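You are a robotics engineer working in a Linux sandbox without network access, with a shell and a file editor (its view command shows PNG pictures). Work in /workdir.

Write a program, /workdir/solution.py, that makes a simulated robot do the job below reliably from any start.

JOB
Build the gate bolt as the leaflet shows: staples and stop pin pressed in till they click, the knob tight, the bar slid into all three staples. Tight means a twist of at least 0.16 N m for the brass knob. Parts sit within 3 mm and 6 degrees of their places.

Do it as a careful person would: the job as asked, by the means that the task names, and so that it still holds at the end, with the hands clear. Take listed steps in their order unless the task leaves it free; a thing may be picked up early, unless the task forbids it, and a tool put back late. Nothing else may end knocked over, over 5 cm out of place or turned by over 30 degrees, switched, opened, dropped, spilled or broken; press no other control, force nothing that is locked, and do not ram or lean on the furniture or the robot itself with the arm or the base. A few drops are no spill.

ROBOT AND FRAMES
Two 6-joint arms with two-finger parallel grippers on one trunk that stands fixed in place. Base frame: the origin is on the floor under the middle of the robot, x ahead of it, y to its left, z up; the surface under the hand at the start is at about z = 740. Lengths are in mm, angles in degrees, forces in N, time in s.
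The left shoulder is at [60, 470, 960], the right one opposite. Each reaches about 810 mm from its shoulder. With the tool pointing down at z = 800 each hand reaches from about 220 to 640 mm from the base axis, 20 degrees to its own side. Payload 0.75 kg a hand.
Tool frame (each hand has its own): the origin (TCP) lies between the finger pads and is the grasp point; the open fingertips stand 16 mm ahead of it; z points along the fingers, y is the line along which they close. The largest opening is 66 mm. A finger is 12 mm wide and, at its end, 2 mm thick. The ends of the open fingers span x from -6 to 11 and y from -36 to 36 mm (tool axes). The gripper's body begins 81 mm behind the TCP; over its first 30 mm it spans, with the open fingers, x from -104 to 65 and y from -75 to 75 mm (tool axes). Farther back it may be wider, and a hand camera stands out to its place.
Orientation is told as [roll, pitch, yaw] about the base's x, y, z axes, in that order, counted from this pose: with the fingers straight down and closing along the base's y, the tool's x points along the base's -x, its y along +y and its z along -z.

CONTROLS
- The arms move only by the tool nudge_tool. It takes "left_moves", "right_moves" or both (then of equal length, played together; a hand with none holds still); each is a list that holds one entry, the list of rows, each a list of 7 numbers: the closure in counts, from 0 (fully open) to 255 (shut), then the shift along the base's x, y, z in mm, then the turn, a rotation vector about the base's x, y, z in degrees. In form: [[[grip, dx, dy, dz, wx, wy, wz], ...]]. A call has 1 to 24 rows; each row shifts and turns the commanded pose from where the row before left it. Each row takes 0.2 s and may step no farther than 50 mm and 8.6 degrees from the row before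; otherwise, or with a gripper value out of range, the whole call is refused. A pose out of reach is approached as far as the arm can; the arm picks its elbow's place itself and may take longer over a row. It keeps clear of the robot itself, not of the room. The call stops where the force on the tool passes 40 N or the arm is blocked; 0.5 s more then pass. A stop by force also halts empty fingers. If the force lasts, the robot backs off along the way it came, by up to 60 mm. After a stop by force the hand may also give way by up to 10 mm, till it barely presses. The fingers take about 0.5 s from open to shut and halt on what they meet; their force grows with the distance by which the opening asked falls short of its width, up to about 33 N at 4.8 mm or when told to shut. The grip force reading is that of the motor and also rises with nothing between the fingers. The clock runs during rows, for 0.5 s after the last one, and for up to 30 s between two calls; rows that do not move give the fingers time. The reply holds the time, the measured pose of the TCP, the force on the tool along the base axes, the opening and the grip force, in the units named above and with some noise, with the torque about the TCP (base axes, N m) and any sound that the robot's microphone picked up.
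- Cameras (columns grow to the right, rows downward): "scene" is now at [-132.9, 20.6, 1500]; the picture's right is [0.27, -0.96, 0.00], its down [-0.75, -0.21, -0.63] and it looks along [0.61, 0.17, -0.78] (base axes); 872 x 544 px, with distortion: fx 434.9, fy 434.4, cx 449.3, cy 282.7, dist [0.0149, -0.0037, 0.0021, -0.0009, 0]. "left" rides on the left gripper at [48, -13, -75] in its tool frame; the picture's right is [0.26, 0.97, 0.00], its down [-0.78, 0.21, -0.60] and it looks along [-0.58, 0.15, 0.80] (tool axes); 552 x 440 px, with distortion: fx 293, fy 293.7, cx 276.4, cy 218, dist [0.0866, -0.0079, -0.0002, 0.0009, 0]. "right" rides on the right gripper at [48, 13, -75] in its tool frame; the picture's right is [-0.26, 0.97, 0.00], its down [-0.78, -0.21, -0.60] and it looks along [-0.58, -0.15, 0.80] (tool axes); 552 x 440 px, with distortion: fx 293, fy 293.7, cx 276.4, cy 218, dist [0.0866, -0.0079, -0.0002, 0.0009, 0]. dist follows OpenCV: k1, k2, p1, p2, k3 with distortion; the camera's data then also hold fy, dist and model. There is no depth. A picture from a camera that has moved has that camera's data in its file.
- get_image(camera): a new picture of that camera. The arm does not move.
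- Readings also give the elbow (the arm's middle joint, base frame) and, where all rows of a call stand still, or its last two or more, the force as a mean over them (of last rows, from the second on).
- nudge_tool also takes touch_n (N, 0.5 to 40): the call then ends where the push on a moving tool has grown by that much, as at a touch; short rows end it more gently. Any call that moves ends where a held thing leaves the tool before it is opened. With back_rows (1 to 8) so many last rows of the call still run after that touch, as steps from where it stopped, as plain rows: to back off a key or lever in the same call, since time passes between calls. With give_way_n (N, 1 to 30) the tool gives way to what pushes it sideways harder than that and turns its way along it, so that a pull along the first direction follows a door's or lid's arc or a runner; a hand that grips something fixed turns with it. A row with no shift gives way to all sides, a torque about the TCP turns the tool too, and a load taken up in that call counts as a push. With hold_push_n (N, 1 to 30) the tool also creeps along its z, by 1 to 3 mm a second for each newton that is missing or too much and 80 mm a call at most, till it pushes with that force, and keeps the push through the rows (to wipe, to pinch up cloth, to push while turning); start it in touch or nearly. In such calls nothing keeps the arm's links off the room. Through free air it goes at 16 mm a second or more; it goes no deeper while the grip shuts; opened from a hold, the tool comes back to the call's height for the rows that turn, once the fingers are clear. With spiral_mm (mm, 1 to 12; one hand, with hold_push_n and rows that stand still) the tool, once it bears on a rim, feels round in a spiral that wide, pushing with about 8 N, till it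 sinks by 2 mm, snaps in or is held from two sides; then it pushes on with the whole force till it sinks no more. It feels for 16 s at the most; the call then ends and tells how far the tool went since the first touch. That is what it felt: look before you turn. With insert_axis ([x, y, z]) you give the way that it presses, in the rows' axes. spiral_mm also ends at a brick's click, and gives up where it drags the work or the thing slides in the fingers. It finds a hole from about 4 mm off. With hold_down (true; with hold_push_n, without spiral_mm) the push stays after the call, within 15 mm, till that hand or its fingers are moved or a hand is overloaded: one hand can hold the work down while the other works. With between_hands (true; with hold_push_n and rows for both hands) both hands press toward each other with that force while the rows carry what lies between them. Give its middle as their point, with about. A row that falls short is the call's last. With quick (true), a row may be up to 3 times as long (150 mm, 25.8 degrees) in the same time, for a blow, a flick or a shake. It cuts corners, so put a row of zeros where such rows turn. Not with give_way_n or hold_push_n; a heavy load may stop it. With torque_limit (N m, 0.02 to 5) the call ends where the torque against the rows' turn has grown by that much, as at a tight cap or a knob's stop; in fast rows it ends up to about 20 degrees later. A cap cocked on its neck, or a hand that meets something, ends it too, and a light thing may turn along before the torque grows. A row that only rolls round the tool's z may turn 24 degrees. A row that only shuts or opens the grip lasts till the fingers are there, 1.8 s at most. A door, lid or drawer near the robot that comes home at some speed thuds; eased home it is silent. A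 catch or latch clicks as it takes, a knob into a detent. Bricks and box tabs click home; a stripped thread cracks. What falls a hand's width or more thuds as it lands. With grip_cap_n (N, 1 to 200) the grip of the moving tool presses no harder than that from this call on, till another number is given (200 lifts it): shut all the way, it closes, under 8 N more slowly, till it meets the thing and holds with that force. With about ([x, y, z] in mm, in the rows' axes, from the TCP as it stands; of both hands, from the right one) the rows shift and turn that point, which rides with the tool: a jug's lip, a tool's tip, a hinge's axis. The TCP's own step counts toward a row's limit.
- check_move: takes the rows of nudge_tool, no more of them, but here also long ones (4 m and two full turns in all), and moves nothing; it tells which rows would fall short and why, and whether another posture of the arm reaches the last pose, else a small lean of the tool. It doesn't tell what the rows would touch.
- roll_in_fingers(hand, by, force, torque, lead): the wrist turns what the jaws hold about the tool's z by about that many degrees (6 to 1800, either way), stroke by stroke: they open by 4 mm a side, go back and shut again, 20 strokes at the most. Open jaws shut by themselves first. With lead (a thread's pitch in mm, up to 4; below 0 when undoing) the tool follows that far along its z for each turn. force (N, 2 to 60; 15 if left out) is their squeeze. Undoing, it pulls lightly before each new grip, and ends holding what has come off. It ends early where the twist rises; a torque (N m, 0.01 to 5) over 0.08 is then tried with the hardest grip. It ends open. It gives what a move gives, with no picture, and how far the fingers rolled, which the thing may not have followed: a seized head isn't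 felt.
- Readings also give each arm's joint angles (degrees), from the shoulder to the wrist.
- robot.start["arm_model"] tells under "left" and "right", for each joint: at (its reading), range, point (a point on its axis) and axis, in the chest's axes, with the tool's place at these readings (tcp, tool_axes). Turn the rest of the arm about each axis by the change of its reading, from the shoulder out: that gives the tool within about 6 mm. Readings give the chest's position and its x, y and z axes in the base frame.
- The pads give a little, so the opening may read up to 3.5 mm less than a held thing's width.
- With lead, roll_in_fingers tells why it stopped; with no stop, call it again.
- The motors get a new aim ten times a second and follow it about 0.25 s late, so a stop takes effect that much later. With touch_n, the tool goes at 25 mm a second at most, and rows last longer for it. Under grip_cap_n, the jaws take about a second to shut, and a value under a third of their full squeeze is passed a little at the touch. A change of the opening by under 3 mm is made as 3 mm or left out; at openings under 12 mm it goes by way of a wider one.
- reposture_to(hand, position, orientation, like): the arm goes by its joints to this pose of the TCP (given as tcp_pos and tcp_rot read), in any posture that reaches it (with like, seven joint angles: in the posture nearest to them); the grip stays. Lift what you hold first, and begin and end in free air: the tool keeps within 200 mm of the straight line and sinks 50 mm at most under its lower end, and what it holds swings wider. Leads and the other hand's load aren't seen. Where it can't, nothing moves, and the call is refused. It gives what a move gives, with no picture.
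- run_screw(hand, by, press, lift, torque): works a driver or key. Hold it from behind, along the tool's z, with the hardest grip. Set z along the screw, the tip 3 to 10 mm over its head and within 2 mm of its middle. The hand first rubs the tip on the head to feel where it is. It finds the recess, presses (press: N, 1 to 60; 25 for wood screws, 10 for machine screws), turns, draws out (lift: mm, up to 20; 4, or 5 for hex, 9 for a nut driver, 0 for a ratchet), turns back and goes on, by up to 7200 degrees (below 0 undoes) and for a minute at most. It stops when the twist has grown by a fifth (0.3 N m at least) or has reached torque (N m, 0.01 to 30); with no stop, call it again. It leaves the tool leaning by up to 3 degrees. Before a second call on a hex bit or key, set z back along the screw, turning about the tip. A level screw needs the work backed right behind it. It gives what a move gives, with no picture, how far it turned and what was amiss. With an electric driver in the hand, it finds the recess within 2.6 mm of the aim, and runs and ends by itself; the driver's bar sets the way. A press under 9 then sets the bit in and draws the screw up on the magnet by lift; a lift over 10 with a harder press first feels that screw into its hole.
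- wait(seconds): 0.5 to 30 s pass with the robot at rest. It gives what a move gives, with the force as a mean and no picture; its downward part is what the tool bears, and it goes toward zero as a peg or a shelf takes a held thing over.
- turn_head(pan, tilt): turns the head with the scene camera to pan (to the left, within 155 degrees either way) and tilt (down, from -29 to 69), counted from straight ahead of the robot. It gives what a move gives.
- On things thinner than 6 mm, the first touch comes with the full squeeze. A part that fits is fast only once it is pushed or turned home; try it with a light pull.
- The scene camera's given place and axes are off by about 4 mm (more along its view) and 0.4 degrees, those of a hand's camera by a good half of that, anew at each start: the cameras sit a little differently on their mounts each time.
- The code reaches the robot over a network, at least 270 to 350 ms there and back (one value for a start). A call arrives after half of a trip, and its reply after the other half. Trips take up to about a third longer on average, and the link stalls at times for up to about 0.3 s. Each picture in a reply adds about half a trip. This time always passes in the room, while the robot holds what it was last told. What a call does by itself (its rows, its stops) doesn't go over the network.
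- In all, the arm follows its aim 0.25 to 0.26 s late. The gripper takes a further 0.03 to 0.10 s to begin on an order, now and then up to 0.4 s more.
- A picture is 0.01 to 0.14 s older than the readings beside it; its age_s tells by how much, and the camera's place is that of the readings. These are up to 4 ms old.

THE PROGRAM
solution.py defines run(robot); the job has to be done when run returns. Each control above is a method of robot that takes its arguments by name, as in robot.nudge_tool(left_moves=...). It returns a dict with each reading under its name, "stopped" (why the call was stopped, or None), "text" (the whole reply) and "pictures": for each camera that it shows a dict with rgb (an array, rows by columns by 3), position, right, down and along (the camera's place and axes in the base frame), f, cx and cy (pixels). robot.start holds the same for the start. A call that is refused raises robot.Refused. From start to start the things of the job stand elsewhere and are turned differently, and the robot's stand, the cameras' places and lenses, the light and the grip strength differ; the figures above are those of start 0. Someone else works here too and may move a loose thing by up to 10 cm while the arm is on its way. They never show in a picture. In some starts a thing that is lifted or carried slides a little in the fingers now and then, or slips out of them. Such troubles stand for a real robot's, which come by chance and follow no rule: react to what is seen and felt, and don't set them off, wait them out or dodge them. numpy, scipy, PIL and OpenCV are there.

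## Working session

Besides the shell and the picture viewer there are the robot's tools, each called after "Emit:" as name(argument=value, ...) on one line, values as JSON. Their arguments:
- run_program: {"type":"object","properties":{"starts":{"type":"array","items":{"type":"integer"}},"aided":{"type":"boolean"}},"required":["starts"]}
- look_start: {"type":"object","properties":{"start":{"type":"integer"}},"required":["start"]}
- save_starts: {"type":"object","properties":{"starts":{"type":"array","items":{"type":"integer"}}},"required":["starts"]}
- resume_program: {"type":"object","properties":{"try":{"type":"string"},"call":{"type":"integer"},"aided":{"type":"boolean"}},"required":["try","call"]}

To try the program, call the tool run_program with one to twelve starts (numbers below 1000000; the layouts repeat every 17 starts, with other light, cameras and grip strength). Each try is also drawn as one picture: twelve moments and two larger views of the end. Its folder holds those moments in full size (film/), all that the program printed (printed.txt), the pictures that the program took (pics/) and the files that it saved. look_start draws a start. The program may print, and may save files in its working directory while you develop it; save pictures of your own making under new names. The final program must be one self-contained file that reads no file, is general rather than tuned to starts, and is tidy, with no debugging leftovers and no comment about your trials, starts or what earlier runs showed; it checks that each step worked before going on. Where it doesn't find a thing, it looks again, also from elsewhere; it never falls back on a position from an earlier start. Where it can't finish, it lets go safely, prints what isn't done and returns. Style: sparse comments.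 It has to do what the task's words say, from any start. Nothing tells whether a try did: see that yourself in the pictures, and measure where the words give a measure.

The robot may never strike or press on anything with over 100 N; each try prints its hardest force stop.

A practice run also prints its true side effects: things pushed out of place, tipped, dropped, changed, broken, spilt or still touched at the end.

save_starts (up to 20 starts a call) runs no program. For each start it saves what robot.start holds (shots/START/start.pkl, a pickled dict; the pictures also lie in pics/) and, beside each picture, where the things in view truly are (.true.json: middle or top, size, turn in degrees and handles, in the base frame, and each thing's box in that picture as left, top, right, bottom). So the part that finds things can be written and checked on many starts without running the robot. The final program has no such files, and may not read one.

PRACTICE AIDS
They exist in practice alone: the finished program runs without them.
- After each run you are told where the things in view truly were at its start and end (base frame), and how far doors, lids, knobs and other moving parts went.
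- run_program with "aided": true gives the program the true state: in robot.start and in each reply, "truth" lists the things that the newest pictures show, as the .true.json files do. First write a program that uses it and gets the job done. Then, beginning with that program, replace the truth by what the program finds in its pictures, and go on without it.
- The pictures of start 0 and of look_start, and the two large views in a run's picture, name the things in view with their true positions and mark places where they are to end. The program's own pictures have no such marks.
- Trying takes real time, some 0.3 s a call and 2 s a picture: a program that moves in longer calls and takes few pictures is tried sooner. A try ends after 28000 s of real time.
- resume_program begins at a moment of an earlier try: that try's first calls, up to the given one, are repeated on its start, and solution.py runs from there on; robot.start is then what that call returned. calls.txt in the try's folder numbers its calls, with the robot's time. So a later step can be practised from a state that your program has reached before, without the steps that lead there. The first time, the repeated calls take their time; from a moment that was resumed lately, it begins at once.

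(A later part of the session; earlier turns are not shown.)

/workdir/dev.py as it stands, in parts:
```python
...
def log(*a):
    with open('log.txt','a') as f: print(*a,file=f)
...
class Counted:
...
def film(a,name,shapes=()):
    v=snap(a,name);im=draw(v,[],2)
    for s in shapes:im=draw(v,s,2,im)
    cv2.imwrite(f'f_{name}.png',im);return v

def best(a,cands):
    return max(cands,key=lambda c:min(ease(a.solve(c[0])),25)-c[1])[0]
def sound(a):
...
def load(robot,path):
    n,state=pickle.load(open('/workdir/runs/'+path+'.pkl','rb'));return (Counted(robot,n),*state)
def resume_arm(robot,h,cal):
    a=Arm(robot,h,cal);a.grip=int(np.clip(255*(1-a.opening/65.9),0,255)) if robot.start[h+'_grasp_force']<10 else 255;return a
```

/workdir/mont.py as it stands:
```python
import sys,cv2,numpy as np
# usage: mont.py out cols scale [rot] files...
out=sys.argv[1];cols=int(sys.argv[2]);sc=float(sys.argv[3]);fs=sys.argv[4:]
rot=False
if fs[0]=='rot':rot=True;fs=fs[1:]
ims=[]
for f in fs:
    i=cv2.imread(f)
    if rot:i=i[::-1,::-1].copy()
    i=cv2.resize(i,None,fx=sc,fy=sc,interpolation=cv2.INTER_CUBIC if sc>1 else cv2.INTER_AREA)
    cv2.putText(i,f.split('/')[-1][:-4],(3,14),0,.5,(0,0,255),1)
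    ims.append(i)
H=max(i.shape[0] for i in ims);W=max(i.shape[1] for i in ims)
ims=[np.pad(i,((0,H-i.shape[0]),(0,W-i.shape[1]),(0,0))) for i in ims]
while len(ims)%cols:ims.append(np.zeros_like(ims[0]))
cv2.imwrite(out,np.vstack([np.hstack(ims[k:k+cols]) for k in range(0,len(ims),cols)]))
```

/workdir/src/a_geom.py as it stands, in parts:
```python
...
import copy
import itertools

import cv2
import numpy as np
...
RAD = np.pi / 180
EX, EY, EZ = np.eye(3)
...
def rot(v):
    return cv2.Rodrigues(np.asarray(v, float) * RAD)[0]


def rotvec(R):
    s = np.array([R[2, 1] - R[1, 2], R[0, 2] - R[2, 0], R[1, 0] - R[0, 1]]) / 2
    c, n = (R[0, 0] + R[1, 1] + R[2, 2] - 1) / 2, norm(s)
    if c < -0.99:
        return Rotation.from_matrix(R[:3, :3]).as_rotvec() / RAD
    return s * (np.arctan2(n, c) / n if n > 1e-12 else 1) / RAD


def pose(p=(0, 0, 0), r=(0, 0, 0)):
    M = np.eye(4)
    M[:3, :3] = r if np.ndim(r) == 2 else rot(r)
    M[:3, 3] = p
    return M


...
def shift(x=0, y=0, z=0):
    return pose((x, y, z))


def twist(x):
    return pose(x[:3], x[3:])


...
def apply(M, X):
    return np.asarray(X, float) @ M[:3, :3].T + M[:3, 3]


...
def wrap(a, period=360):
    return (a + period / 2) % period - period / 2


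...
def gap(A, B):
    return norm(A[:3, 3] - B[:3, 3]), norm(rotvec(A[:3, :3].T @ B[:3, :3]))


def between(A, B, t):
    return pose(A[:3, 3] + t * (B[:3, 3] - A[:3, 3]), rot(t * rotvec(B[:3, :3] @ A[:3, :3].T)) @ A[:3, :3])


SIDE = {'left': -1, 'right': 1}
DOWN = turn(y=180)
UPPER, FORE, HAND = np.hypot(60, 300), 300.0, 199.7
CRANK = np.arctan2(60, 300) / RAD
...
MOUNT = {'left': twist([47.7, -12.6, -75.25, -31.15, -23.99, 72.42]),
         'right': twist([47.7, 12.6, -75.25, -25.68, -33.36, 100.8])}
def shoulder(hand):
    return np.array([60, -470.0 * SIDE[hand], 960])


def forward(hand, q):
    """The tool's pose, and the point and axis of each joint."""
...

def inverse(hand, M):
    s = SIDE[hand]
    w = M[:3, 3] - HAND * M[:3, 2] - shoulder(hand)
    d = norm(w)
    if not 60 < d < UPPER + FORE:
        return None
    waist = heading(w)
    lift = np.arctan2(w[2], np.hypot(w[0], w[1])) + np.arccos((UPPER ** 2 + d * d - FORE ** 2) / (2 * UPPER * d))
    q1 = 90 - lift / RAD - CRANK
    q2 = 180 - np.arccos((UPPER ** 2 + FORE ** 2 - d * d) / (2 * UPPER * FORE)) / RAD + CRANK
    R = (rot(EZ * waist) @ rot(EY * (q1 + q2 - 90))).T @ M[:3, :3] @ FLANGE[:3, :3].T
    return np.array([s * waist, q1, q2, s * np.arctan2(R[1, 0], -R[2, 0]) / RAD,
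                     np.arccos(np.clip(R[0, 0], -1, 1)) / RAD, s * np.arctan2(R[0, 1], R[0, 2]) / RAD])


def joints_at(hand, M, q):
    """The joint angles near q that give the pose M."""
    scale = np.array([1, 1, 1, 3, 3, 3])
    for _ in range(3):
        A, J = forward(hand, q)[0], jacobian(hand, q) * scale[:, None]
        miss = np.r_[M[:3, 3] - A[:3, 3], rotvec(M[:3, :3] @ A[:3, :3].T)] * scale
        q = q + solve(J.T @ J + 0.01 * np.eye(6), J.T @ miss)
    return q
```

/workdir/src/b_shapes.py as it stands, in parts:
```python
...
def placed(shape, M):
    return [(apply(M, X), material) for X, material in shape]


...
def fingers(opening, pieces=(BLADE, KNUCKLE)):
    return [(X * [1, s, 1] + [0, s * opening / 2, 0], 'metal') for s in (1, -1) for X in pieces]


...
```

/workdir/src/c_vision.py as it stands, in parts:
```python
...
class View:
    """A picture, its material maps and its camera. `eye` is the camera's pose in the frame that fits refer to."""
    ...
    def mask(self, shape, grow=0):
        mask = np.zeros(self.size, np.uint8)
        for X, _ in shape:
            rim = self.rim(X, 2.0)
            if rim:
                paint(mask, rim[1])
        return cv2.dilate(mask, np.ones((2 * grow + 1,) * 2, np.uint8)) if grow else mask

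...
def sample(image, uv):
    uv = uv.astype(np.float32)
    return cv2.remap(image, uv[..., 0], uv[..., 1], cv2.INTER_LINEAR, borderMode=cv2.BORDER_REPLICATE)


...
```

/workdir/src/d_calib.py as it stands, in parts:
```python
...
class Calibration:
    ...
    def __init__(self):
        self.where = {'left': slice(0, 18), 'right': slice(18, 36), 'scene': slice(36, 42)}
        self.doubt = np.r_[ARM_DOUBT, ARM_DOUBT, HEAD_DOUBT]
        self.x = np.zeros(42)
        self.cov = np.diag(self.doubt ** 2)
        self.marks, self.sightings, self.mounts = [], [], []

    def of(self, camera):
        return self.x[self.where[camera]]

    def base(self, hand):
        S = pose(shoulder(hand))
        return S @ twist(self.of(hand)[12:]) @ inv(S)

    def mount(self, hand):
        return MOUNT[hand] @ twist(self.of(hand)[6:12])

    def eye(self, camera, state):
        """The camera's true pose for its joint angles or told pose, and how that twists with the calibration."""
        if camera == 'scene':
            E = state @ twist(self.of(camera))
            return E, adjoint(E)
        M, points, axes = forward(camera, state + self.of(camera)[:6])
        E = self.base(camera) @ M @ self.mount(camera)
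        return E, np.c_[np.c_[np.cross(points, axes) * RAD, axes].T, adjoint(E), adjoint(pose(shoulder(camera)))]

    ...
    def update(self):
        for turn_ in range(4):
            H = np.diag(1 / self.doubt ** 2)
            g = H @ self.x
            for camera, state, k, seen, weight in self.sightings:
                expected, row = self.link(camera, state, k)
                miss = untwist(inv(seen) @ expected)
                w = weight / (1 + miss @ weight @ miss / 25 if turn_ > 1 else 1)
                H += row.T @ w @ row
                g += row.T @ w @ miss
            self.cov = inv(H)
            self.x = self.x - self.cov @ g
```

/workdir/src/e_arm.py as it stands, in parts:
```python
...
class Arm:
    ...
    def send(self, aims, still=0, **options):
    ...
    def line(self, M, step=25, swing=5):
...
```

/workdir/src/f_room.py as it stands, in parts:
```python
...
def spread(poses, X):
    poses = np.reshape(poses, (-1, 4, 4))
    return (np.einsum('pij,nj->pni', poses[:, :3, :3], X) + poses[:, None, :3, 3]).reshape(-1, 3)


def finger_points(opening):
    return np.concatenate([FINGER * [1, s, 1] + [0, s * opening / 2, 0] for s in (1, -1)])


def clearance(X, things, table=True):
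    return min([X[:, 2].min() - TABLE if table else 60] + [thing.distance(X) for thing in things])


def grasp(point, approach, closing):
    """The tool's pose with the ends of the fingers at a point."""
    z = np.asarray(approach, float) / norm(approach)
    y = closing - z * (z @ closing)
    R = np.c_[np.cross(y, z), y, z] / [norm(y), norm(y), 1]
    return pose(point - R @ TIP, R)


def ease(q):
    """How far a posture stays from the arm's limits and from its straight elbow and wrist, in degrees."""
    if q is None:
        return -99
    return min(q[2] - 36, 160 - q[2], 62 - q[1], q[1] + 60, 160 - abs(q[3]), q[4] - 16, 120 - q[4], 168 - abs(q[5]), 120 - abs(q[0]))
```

Emit:
resume_program(try="014_start0", call=111, aided=true)

```text
start 0: the program crashed; ended at 369 s after 65 calls; force stops 0; side effects: staple is still touched; picture: runs/015_start0/film.png
truly, at the start (base frame, mm): oak show board middle [558.0, 98.0, 758.0], turned -86.0 degrees; back plate middle [403.0, 539.0, 753.0], turned 66.0 degrees; keeper plate middle [351.0, 354.0, 757.0], turned 44.0 degrees; slide bar middle [515.0, 417.0, 754.0], turned -168.0 degrees; guide staple middle [357.0, 183.0, 747.0], turned 163.0 degrees; guide staple middle [573.0, -258.0, 747.0], turned 4.0 degrees; guide staple middle [314.0, 8.0, 747.0], turned -56.0 degrees; brass knob middle [302.0, -158.0, 753.0], turned -145.0 degrees; stop pin middle [343.0, -347.0, 748.0], turned -60.0 degrees; staple rack middle [370.0, -180.0, 752.0], turned -90.0 degrees; plate rest middle [381.0, 389.0, 747.0], turned -72.0 degrees
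truly, at the end (base frame, mm): oak show board middle [514.0, 141.0, 758.0], turned -97.0 degrees; back plate middle [403.0, 539.0, 753.0], turned 66.0 degrees; keeper plate middle [502.0, 39.0, 770.0], turned -97.0 degrees; slide bar middle [515.0, 417.0, 754.0], turned -168.0 degrees; guide staple middle [501.0, 39.0, 774.0], turned 83.0 degrees; guide staple middle [573.0, -258.0, 747.0], turned 4.0 degrees; guide staple middle [314.0, 8.0, 747.0], turned -56.0 degrees; brass knob middle [302.0, -158.0, 753.0], turned -145.0 degrees; stop pin middle [343.0, -347.0, 748.0], turned -60.0 degrees; staple rack middle [370.0, -180.0, 752.0], turned -90.0 degrees; leaflet middle [770.0, 124.0, 873.0], turned -96.0 degrees; plate rest middle [382.0, 389.0, 747.0], turned -72.0 degrees
Traceback (most recent call last):
  File "solution.py", line 35, in run
    a.send([a.q],still=2);a.follow(a.line(shift(z=50)@a.tool));a.shut(0);film(a,'s6',[placed(STAPLE,goal)]);log(tru(robot,'staple'),tru(robot,'board'))
    ~~~~~~^^^^^^^^^^^^^^^
  File "/workdir/src/e_arm.py", line 63, in send
    reply = self.robot.nudge_tool(**{self.hand + '_moves': [rows[k:k + 24]]}, **options)
  File "/workdir/dev.py", line 34, in g
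    s.n+=1;r=f(**a);s.last=r
             ~^^^^^
Refused: row 1 steps farther than a row can; nothing moved
```

```bash
cd /workdir; cat runs/015_start0/log.txt | cut -c1-230; python mont.py v/a.png 3 0.5 runs/015_start0/f_s*.png
```

```text
staple 0.5011571645736694 [[ -0.     0.34   0.94 355.89]
 [ -0.     0.94  -0.34 182.85]
 [ -1.    -0.     0.   747.  ]]
shut tip [361.96 180.24 744.16] F [-4.3  3.2 -0.1] M [-0.06 -0.08 -0.07] o 31.0 g 32.3 t 256.2 stop None
[ 52.28  38.68  92.18  -2.25  48.69 140.37]
[[ -0.    -1.    -0.   350.25]
 [ -0.77   0.    -0.64 122.51]
 [  0.64   0.    -0.77 757.17]] [ 38.14  34.36 116.96  84.44  30.35  47.54]
staple 0.6763045787811279 [ 0.03 -0.42  0.75 -0.44 -0.    0.  ]
at tip [348.67 110.68 746.52] F [-2.3  1.3 -0.5] M [ 0.08 -0.1   0.1 ] o 50.9 g 0.1 t 301.3 stop None
(array([-1.92,  0.51, -0.46]), np.float64(0.5953499803082581))
shut tip [349.14 110.82 746.35] F [-1.8  1.9 -0.9] M [-0.05 -0.05  0.  ] o 31.0 g 32.5 t 303.2 stop None
[-0.2   0.49 -0.14  0.09  0.2  -0.  ]
inhand 0.801120936870575 [-0.6   1.65 -0.4  -0.74 -0.01 -0.48]
[  31.18   54.71   67.78   59.98   51.87 -105.08]
board 0.9362059831619263 [ 0.31  0.67  0.12 -0.04  0.   -0.06]
inhand 0.9242077469825745 [-0.11  1.72  0.12 -0.83 -0.78 -1.23]
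ck hover 149
hover [ 0.22 -0.55 18.13 -0.23 -0.15  0.04]
15 [-0.62  0.18 14.32 -0.08  0.25 -0.1 ]
 tip [505.2   40.25 796.68] F [-2.8  2.   0. ] M [ 0.03  0.01 -0.2 ] o 31.0 g 32.7 t 324.9 stop None
12 [-0.22 -1.48 11.65 -0.08  0.05  0.02]
 tip [503.51  40.09 794.01] F [-7.1  4.1  1.6] M [ 0.09 -0.05  0.05] o 31.0 g 33.3 t 326.6 stop None
9 [ 0.37 -0.81  9.3   0.12 -0.16 -0.14]
 tip [504.08  39.46 791.67] F [-7.1  3.6  1. ] M [-0.03 -0.01  0.04] o 31.0 g 33.3 t 328.5 stop None
6 [ 0.62 -0.47  9.51 -0.29 -0.13  0.3 ]
 tip [504.45  39.17 791.86] F [-6.9  5.   4.8] M [0.09 0.21 0.11] o 31.0 g 33.3 t 330.3 stop None
4 [ 3.37 -0.25  9.47 -0.02 -0.66 -0.5 ]
 tip [504.31  36.48 791.83] F [-10.8   8.2   7.5] M [0.06 0.02 0.13] o 31.0 g 32.9 t 332.2 stop None
3 [ 4.56 -0.47  8.65  0.43 -0.78 -0.45]
 tip [503.89  35.35 791.03] F [ 2.1 -0.1  7.6] M [-0.06  0.38 -0.3 ] o 31.0 g 32.9 t 334.2 stop None
[([501.0, 39.0, 776.0], 84.0, 0, [758.0, 793.0]), ([573.0, -258.0, 747.0], 4.0, 90, [740.0, 754.0]), ([314.0, 8.0, 747.0], -56.0, 90, [740.0, 754.0]), ([370.0, -180.0, 752.0], -90.0, 0, [740.0, 764.0])] [([514.0, 141.0, 758.0], -9
stands 0.5321524739265442 [ 0.22 -0.05  1.54 -0.08 -0.13 -0.06]
[ 0.25 -0.24 -0.94] [45.24 49.65 62.22 -2.04 47.6  -0.97]
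ck press 168
press 6 tip [501.59  40.21 794.27] F [-3.5  3.1  3.7] M [-0.14 -0.02  0.03] o 0.0 g 26.0 t 356.2 stop None
press 10 tip [501.72  40.19 793.77] F [ 4.5 -5.2 10.2] M [-0.08  0.    0.08] o 0.0 g 25.7 t 358.3 stop None
press 14 tip [501.4   40.47 793.68] F [ 3.4 -4.7 13.1] M [0.03 0.18 0.07] o 0.0 g 25.8 t 360.3 stop None
press 18 tip [501.27  40.52 792.9 ] F [ 7.6 -9.  14.9] M [0.04 0.09 0.08] o 0.0 g 26.0 t 362.4 stop None
   TEXT ['heard: snap']
press 22 tip [501.31  40.54 792.73] F [ 7.6 -7.8 19.7] M [0.07 0.11 0.08] o 0.0 g 26.4 t 364.4 stop None
press 26 tip [501.38  40.49 792.65] F [ 6.5 -7.4 23.7] M [0.05 0.11 0.1 ] o 0.0 g 25.9 t 366.5 stop None
press 30 tip [501.39  40.56 792.56] F [ 11.8 -11.9  30. ] M [0.14 0.28 0.07] o 0.0 g 25.5 t 368.5 stop None
```

View /workdir/v/a.png

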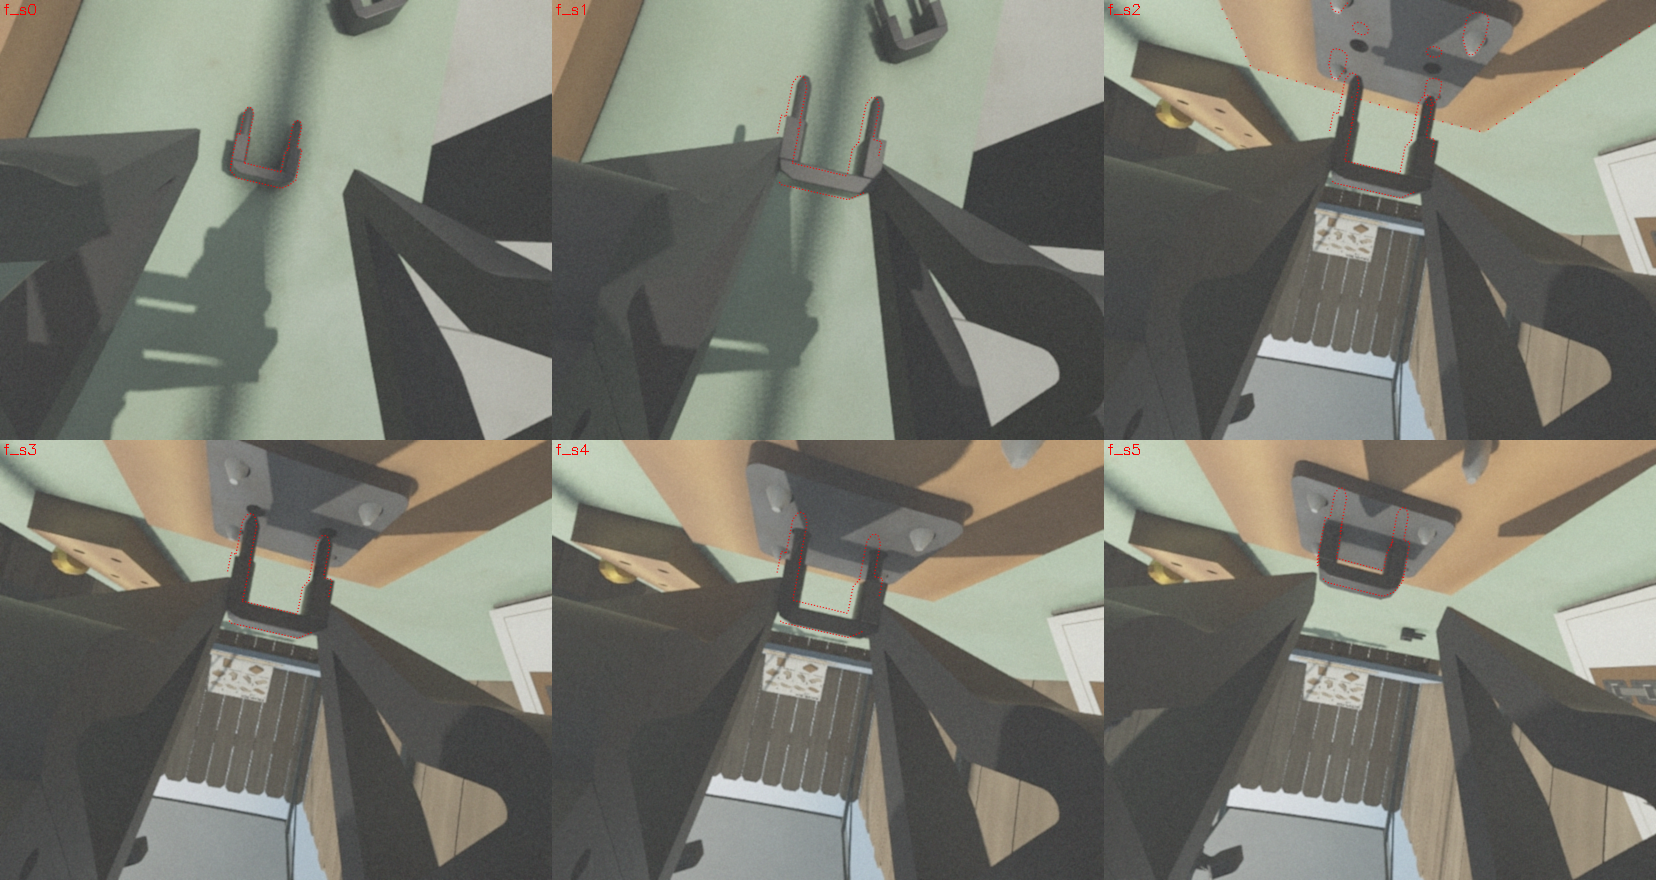

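```bash
cd /workdir
python - <<'E'
import cv2,numpy as np
ims=[cv2.imread(f'/workdir/runs/004_start3/pics/{n}.png') for n in('039_left','043_left','046_left','130_right','138_right')]
ims.append(cv2.resize(cv2.imread('/workdir/runs/015_start0/film.png'),(552,440)))
cv2.imwrite('/workdir/v/a.png',np.vstack([np.hstack(ims[:3]),np.hstack(ims[3:])]))
E
ls runs/015_start0 runs/015_start0/film
```

```text
runs/015_start0:
calls.txt
ck_hover.pkl
ck_press.pkl
f_s0.png
f_s1.png
f_s2.png
f_s3.png
f_s4.png
f_s5.png
film
film.png
log.txt
pics
printed.txt
solution.py
view_s0.pkl
view_s1.pkl
view_s2.pkl
view_s3.pkl
view_s4.pkl
view_s5.pkl

runs/015_start0/film:
00_122s.png
01_136s.png
02_152s.png
03_161s.png
04_180s.png
05_201s.png
06_226s.png
07_252s.png
08_281s.png
09_296s.png
10_332s.png
11_369s.png
```

View /workdir/v/a.png

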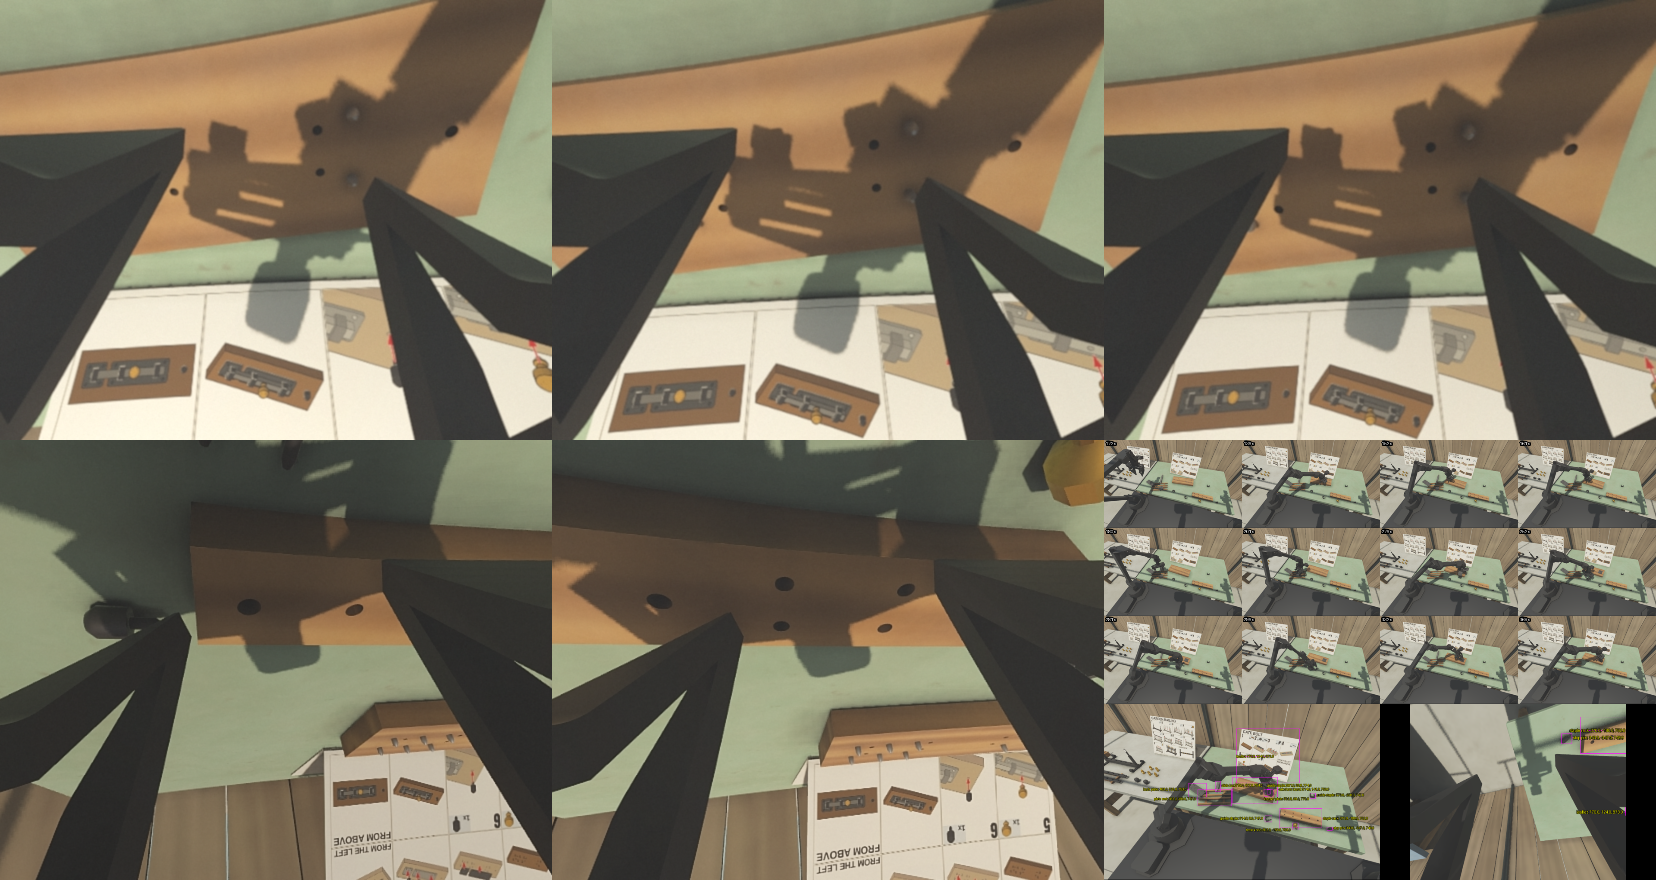

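View /workdir/runs/015_start0/film.png

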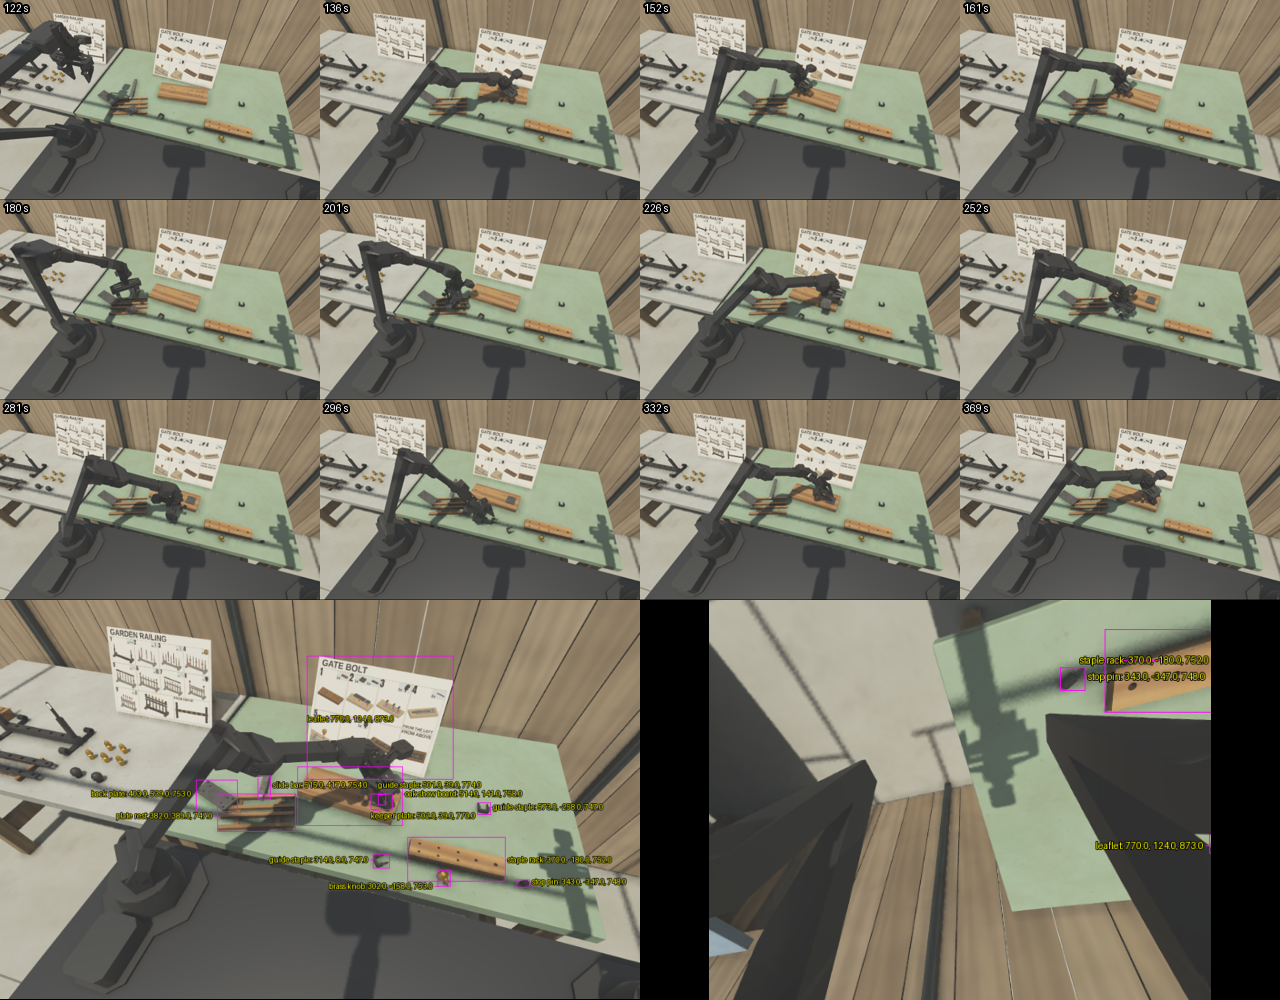

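```bash
cd /workdir; cat > t5.py <<'E'
from dev import *
from scipy.optimize import least_squares
acc=[]
for n,c in(('039',[(196,344),(80,353),(68,404),(193,395)]),('043',[(188,366),(71,372),(57,427),(187,420)]),('046',[(195,366),(76,373),(63,428),(194,421)])):
    im=cv2.imread(f'runs/004_start3/pics/{n}_left.png');j=json.load(open(f'runs/004_start3/pics/{n}_left.json'))
    K=np.array([[j['f'],0,j['cx']],[0,j['fy'],j['cy']],[0,0,1]]);D=np.array(j['dist']);g=im[...,0].astype('f4')
    u=cv2.undistortPoints(np.array(c,float)[:,None],K,D,P=K)[:,0];P=np.array([(-150,-58),(150,-58),(150,58),(-150,58)],'f4')
    def warp(u,X):
        H=cv2.getPerspectiveTransform(P,u.astype('f4'));p=cv2.perspectiveTransform(X.reshape(-1,1,2).astype('f4'),H)[:,0]
        return cv2.projectPoints(np.c_[(p-K[:2,2])/np.diag(K)[:2],np.ones(len(p))],np.zeros(3),np.zeros(3),K,D)[0].reshape(X.shape).astype('f4')
    for it in range(6):
        t=np.linspace(.1,.9,15);lines=[]
        for a,b in zip(P,np.roll(P,-1,0)):
            nn=np.array([(b-a)[1],-(b-a)[0]]);nn/=norm(nn);s=np.arange(-8,8,.25);X=(a+(b-a)*t[:,None])[:,None]+nn*s[:,None]
            pr=sample(g,warp(u,X));lo,hi=pr[:,:6].mean(1),pr[:,-6:].mean(1);off=8-((pr-lo[:,None])/(hi-lo)[:,None]).sum(1)*.25
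            k=np.polyfit(t,off,1);lines.append(np.cross([*(a+nn*k[1]),1],[*(b+nn*k.sum()),1]))
        Q=np.array([np.cross(lines[i-1],lines[i]) for i in range(4)]);Q=Q[:,:2]/Q[:,2:]
        u=cv2.perspectiveTransform(Q[:,None].astype('f4'),cv2.getPerspectiveTransform(P,u.astype('f4')))[:,0]
    x,y=np.meshgrid(np.arange(-160,160,.2),np.arange(-40,40,.2));uv=warp(u,np.stack([x,y],-1));acc.append(cv2.remap(im,uv[...,0],uv[...,1],cv2.INTER_LANCZOS4).astype('f4'))
m=np.mean(acc,0);m=np.clip((m+1.5*(m-cv2.GaussianBlur(m,(0,0),10))-30)*1.6,0,255).astype('u1')
for g in range(-150,151,10):cv2.line(m,((g+160)*5,0),((g+160)*5,25),(0,0,255));cv2.putText(m,str(g),((g+160)*5-14,40),0,.4,(255,255,255))
cv2.imwrite('v/a.png',m)
p=np.mean(acc,0)[185:215].mean((0,2));d=np.gradient(cv2.GaussianBlur(p[None],(0,0),3)[0])
print([(round(i*.2-160,1),round(float(d[i]),1)) for i in range(1,len(d)-1) if abs(d[i])>.5 and abs(d[i])>=max(abs(d[i-1]),abs(d[i+1]))])
E
python t5.py
```

```text
[(-150.0, -3.2), (-133.2, -0.6), (-119.0, 0.8), (-86.2, -0.6), (-73.6, 0.8), (-62.8, -1.0), (-50.0, 1.1), (-8.8, 0.8), (13.4, -1.1), (26.8, -0.9), (40.4, 1.8), (94.0, -1.0), (107.2, 1.2), (113.2, -0.9), (129.2, 0.5), (149.6, 4.1)]
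```

View /workdir/v/a.png

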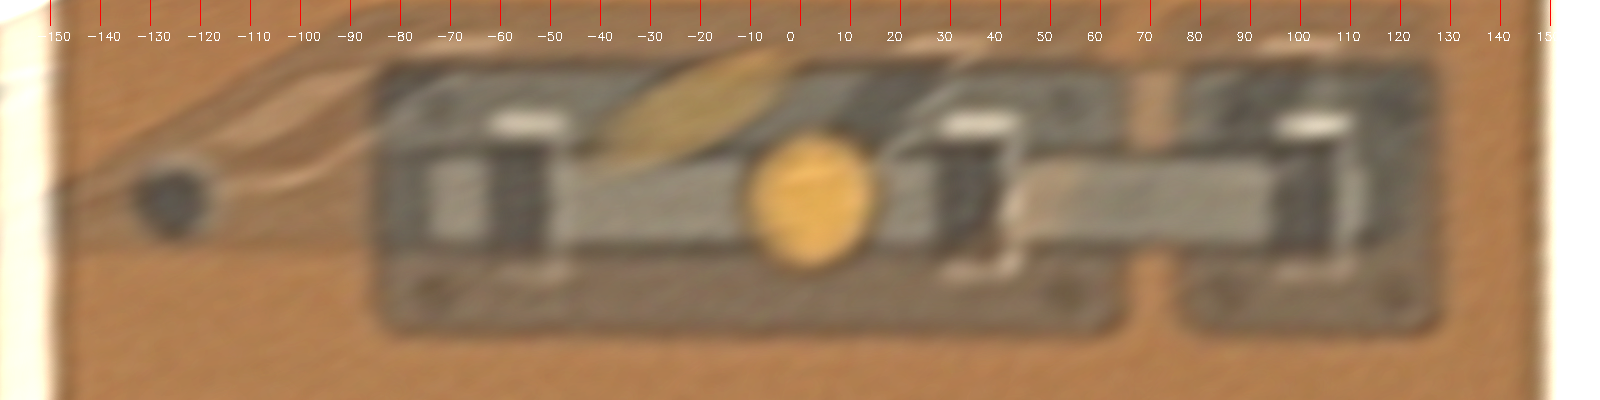

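```bash
cd /workdir
python - <<'E'
s=open('/workdir/src/a_geom.py').read()
i=s.index('def inverse');j=s.index('def joints_at')
s=s[:i]+'''def inverse(hand, M):
    s = SIDE[hand]
    (xx, yx, zx, px), (xy, yy, zy, py), (xz, yz, zz, pz) = M[:3].tolist()
    wx, wy, wz = px - HAND * zx - 60, py - HAND * zy + 470 * s, pz - HAND * zz - 960
    d = math.hypot(wx, wy, wz)
    if not 60 < d < UPPER + FORE:
        return None
    waist = math.atan2(wy, wx)
    lift = math.asin(wz / d) + math.acos((UPPER ** 2 + d * d - FORE ** 2) / (2 * UPPER * d))
    elbow = math.pi - math.acos((UPPER ** 2 + FORE ** 2 - d * d) / (2 * UPPER * FORE))
    cw, sw, cp, sp = math.cos(waist), math.sin(waist), math.cos(elbow - lift), math.sin(elbow - lift)
    along = lambda x, y, z: cp * (cw * x + sw * y) - sp * z
    roll = math.atan2(cw * zy - sw * zx, -sp * (cw * zx + sw * zy) - cp * zz)
    return np.array([s * waist, (90 - CRANK) * RAD - lift, elbow + CRANK * RAD, s * roll,
                     math.acos(max(-1, min(1, along(zx, zy, zz)))), s * math.atan2(along(yx, yy, yz), -along(xx, xy, xz))]) / RAD


'''+s[j:]
s=s.replace("import itertools\n","import itertools\nimport math\n")
open('/workdir/src/a_geom.py','w').write(s)
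E
cat > src/e_arm.py <<'E'


REACH = 585.0
SLACK = np.array([0.33, 0.9, 0.5, 0.15, 0.15, 0.35])
STIFFNESS = np.array([80, 220, 260, 55, 75, 30]) * RAD


class Trouble(Exception):
    pass


class Arm:
    """One arm. Poses given to it and taken from it are true poses, corrected by its calibration."""

    def __init__(self, robot, hand, cal):
        self.robot, self.hand, self.cal = robot, hand, cal
        self.grip, self.sounds = 0, []
        self.read(robot.start)
        self.aim, self.bias = self.q.copy(), np.zeros(6)

    def read(self, reply):
        self.reply = reply
        tilt = Rotation.from_euler('xyz', reply[self.hand + '_tcp_rot'], degrees=True).as_matrix()
        q = np.delete(np.array(reply[self.hand + '_joint angles'], float), 2)
        self.q = joints_at(self.hand, pose(reply[self.hand + '_tcp_pos'], tilt) @ DOWN, q)
        self.opening = reply[self.hand + '_opening']
        self.sounds += [line for line in reply['text'].splitlines() if line.startswith('heard')]

    @property
    def tool(self):
        return self.pose_at(self.q)

    @property
    def tip(self):
        return apply(self.tool, TIP)

    def pose_at(self, q):
        return self.cal.base[self.hand] @ forward(self.hand, q + self.cal.of(self.hand)[:6])[0]

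    def solve(self, M):
        q = inverse(self.hand, self.cal.unbase[self.hand] @ M)
        return None if q is None else q - self.cal.of(self.hand)[:6]

    def ease(self, *poses):
        """How far the postures stay from the joints' limits and from a straight elbow or wrist, in degrees."""
        least = 90
        for M in poses:
            q = self.solve(M)
            if q is None:
                return -40 - (norm(apply(M, -HAND * EZ) - shoulder(self.hand)) - REACH) / 5
            waist, lift, elbow, roll, pitch, spin = q.tolist()
            least = min(least, 120 - abs(waist), 2 * (66 - lift), lift + 60, elbow - 36, 165 - elbow,
                        160 - abs(roll), 1.5 * (pitch - 16), 121 - pitch, 168 - abs(spin))
        return least

    def look(self):
        view = View(self.robot.get_image(camera=self.hand)['pictures'][self.hand])
        view.camera, view.state = self.hand, joints_at(self.hand, view.told @ inv(MOUNT[self.hand]), self.q)
        view.eye = self.cal.eye(self.hand, view.state)[0]
        view.tool = view.eye @ inv(self.cal.mount(self.hand))
        view.hidden = view.mask(placed(fingers(self.opening), view.tool), 3)
        return view

    def send(self, aims, still=0, **options):
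        """Commands a series of joint angles. Returns why the move was stopped, if it was."""
        steps, last = [], self.aim
        for aim in aims:
            poses = [forward(self.hand, q)[0] for q in [last] + self.sweep(aim, last, 45, 8)]
            steps += [np.r_[b[:3, 3] - a[:3, 3], rotvec(b[:3, :3] @ a[:3, :3].T)] for a, b in zip(poses, poses[1:])]
            last = aim
        rows = [[float(self.grip)] + [round(float(x), 3) for x in step] for step in steps + [np.zeros(6)] * still]
        self.aim = last
        for k in range(0, len(rows), 24):
            self.read(self.robot.nudge_tool(**{self.hand + '_moves': [rows[k:k + 24]]}, **options))
            if self.reply['stopped']:
                self.aim, self.bias = self.q.copy(), np.zeros(6)
                return self.reply['stopped']

    def follow(self, path, share=0.7, **options):
        """Each joint is led by its friction slack while it moves. What it then still misses is kept as its bias."""
        points = forward(self.hand, path[-1])[1]
        slack = share * SLACK * [1, 0.2 + 0.8 * norm((points[3] - points[0])[:2]) / 480, 1, 1, 1, 1]
        lead, last, aims = np.zeros(6), self.q, []
        for q in path:
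            step = q - last
            lead = lead + np.clip(abs(step) / 0.05, 0, 1) ** 2 * (np.sign(step) * slack - lead)
            aims.append(q + self.bias + lead)
            last = q
        stopped = self.send(aims + [aims[-1]] * 2 + [path[-1] + self.bias], **options)
        self.bias = self.aim - self.q
        return stopped

    def line(self, M, step=25, swing=5):
        A = self.tool
        far, turned = gap(A, M)
        n = int(np.ceil(max(far / step, turned / swing, 1)))
        path = [self.solve(between(A, M, t)) for t in np.arange(1, n + 1) / n]
        if any(q is None for q in path):
            raise Trouble('a pose is out of reach')
        return list(np.unwrap([self.q] + path, axis=0, period=360)[1:])

    def sweep(self, q1, q0=None, step=35, swing=6.5):
        q0 = self.q if q0 is None else q0
        parts = 8 if abs(q1 - q0).max() > 10 else 1
        poses = [forward(self.hand, q0 + (q1 - q0) * t)[0] for t in np.linspace(0, 1, parts + 1)]
        rate = max(max(far / step, turned / swing) for far, turned in map(gap, poses, poses[1:]))
        n = int(np.ceil(max(parts * rate, 1)))
        return [q0 + (q1 - q0) * t for t in np.arange(1, n + 1) / n]

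    def raised(self, q, height):
        """The joints for the same pose higher up, drawn in as far as the reach demands."""
        M = shift(z=height) @ self.pose_at(q)
        wrist = apply(M, -HAND * EZ) - shoulder(self.hand)
        M[:3, 3] -= wrist * max(0, 1 - REACH / norm(wrist))
        high = self.solve(M)
        return q + wrap(high - q) if height else q

    def route(self, goal, things, load=None):
        """Joint angles that lead to the goal, over the things where need be."""
        X = np.r_[BODY, finger_points(self.opening), np.zeros((0, 3)) if load is None else load]
        room = lambda qs: clearance(spread([self.pose_at(q) for q in qs], X), things)
        need = min(30, room([self.q]) - 1, room([goal]) - 1)
        best = None
        for rise, fall in ((0, 0), (40, 40), (80, 80), (80, 140), (140, 80), (140, 140), (200, 200)):
            a, b = self.raised(self.q, rise), self.raised(goal, fall)
            middle = self.sweep(b, a)
            path = (self.sweep(a) if rise else []) + middle + (self.sweep(goal, b) if fall else [])
            margin = min(room(path) - need, room(middle) - min(35, 10 + 2.5 * len(middle)))
            if best is None or margin > best[0]:
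                best = margin, path
            if margin >= 0:
                break
        return best[1]

    def travel(self, M, things, load=None):
        goal = self.solve(M)
        if goal is None:
            raise Trouble('a pose is out of reach')
        return self.follow(self.route(goal, things, load))

    def miss(self, M, point=TIP):
        return np.r_[apply(M, point) - apply(self.tool, point), rotvec(M[:3, :3] @ self.tool[:3, :3].T)]

    def trim(self, M, point, tolerance):
        """The joint angles that bring a point of the tool to its place, moving the stickier joints least."""
        A, points, axes = forward(self.hand, self.q + self.cal.of(self.hand)[:6])
        J = np.c_[np.cross(axes, apply(A, point) - points) * RAD, axes].T / tolerance[:, None]
        miss, best = self.miss(M, point) / tolerance, None
        for big in itertools.product((0, 1), repeat=3):
            free = np.r_[big, 1, 1, 1]
            step = solve((J * free).T @ (J * free) + 0.1 * np.eye(6), (J * free).T @ miss)
            cost = norm(miss - J @ step) ** 2 + 0.35 * sum(big)
            if best is None or cost < best[0]:
                best = cost, self.q + step
        return best[1]

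    def settle(self, M, within=0.7, height=None, point=TIP, tries=7):
        tolerance = np.array([within, within, height or within, 1.5 * within + 0.3, 1.5 * within + 0.3, within + 0.1])
        for _ in range(tries):
            miss = self.miss(M, point)
            if max(norm(miss[:2]) / within, *abs(miss / tolerance)) < 1:
                return True
            far = norm(miss[:3]) > 4 or norm(miss[3:]) > 3
            if self.follow(self.line(M, 8, 3) if far else [self.trim(M, point, tolerance)]):
                break
        return False

    def lean(self, force, point=TIP):
        """The joint offsets that make a point of the tool push with a force."""
        M, points, axes = forward(self.hand, self.q)
        return np.cross(axes, apply(M, point) - points) @ force / 1000 / STIFFNESS

    def open_to(self, width):
        self.grip = float(np.clip(255 * (1 - width / 65.9), 0, 255))
        return self.send([], still=4)
E
python - <<'E'
s=open('/workdir/src/d_calib.py').read()
s=s.replace('''        self.marks, self.sightings, self.mounts = [], [], []
''','''        self.marks, self.sightings = [], []
        self.place_bases()
''').replace('''    def base(self, hand):
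        S = pose(shoulder(hand))
        return S @ twist(self.of(hand)[12:]) @ inv(S)
''','''    def place_bases(self):
        self.base = {hand: pose(shoulder(hand)) @ twist(self.of(hand)[12:]) @ pose(-shoulder(hand)) for hand in SIDE}
        self.unbase = {hand: inv(M) for hand, M in self.base.items()}
''').replace("self.base(camera) @","self.base[camera] @").replace("            self.x = self.x - self.cov @ g\n","            self.x = self.x - self.cov @ g\n            self.place_bases()\n").replace('turn_','round_')
open('/workdir/src/d_calib.py','w').write(s)
s=open('/workdir/src/f_room.py').read();s=s[:s.index('\n\ndef ease')];open('/workdir/src/f_room.py','w').write(s)
s=open('/workdir/dev.py').read().replace("min(ease(a.solve(c[0])),25)","min(a.ease(c[0]),25)").replace("return (Counted(robot,n),*state)","state[0].place_bases();return (Counted(robot,n),*state)");open('/workdir/dev.py','w').write(s)
E
python - <<'E'
import sys;sys.path.insert(0,'/workdir')
from dev import *
for h in SIDE:
    q=np.array([40,30,80,20,60,-100.]);M=forward(h,q)[0];t=time.time()
    for i in range(1000):r=inverse(h,M)
    print(r,time.time()-t)
E
cat > solution.py <<'E'
import sys;sys.path.insert(0,'/workdir')
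from dev import *
def run(robot):
    robot,cal,things=load(robot,'014_start0/ck_keeper')
    a=resume_arm(robot,'left',cal);rng=np.random.default_rng(0);res={}
    for i in range(30):
        tilt=(0,50)[i%2];G=grasp([rng.uniform(430,540),rng.uniform(60,220),830],rot([-tilt,0,0])@-EZ,-EX if tilt else EY)
        if a.ease(G)<5:continue
        mode=(i//2)%3;share=(.7,.7,.85)[mode]
        a.travel(shift(z=20)@G,things);a.follow(a.line(G,8,3));tol=np.array([.6,.6,1.2,1.2,1.2,.7]);e=[a.miss(G)]
        for k in range(4):
            a.follow(a.line(G,8,3) if mode==0 or k==0 else [a.trim(G,TIP,tol)],share);e.append(a.miss(G))
        for k in range(1,4):
            M=shift(z=-2.5*k)@G;a.follow(a.line(M,8,3) if mode==0 else [a.trim(M,TIP,tol)],share);e.append(a.miss(M))
        e=np.array(e);log(mode,tilt,norm(e[:,:2],axis=1),e[:,2]);res.setdefault(mode,[]).append(e)
    for m,e in res.items():e=np.array(e);log(m,'rms xy',np.sqrt((e[...,:2]**2).sum(2).mean(0)),'z',np.sqrt((e[...,2]**2).mean(0)),'rot',np.sqrt((e[...,3:]**2).sum(2).mean(0)))
E
```

```text
[  40.   30.   80.   20.   60. -100.] 0.0038619041442871094
[  40.   30.   80.   20.   60. -100.] 0.003828763961791992
```

Emit:
resume_program(try="014_start0", call=111)

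```text
start 0: the program ran to its end; ended at 766 s after 253 calls; force stops 0; side effects: none; picture: runs/016_start0/film.png
truly, at the start (base frame, mm): oak show board middle [558.0, 98.0, 758.0], turned -86.0 degrees; back plate middle [403.0, 539.0, 753.0], turned 66.0 degrees; keeper plate middle [351.0, 354.0, 757.0], turned 44.0 degrees; slide bar middle [515.0, 417.0, 754.0], turned -168.0 degrees; guide staple middle [357.0, 183.0, 747.0], turned 163.0 degrees; guide staple middle [573.0, -258.0, 747.0], turned 4.0 degrees; guide staple middle [314.0, 8.0, 747.0], turned -56.0 degrees; brass knob middle [302.0, -158.0, 753.0], turned -145.0 degrees; stop pin middle [343.0, -347.0, 748.0], turned -60.0 degrees; staple rack middle [370.0, -180.0, 752.0], turned -90.0 degrees; plate rest middle [381.0, 389.0, 747.0], turned -72.0 degrees
truly, at the end (base frame, mm): oak show board middle [514.0, 141.0, 758.0], turned -97.0 degrees; back plate middle [403.0, 539.0, 753.0], turned 66.0 degrees; keeper plate middle [502.0, 39.0, 770.0], turned -97.0 degrees; slide bar middle [515.0, 417.0, 754.0], turned -168.0 degrees; guide staple middle [357.0, 183.0, 747.0], turned 163.0 degrees; guide staple middle [573.0, -258.0, 747.0], turned 4.0 degrees; guide staple middle [314.0, 8.0, 747.0], turned -56.0 degrees; brass knob middle [302.0, -158.0, 753.0], turned -145.0 degrees; stop pin middle [343.0, -347.0, 748.0], turned -60.0 degrees; staple rack middle [370.0, -180.0, 752.0], turned -90.0 degrees; leaflet middle [770.0, 124.0, 873.0], turned -96.0 degrees; plate rest middle [382.0, 389.0, 747.0], turned -72.0 degrees
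```

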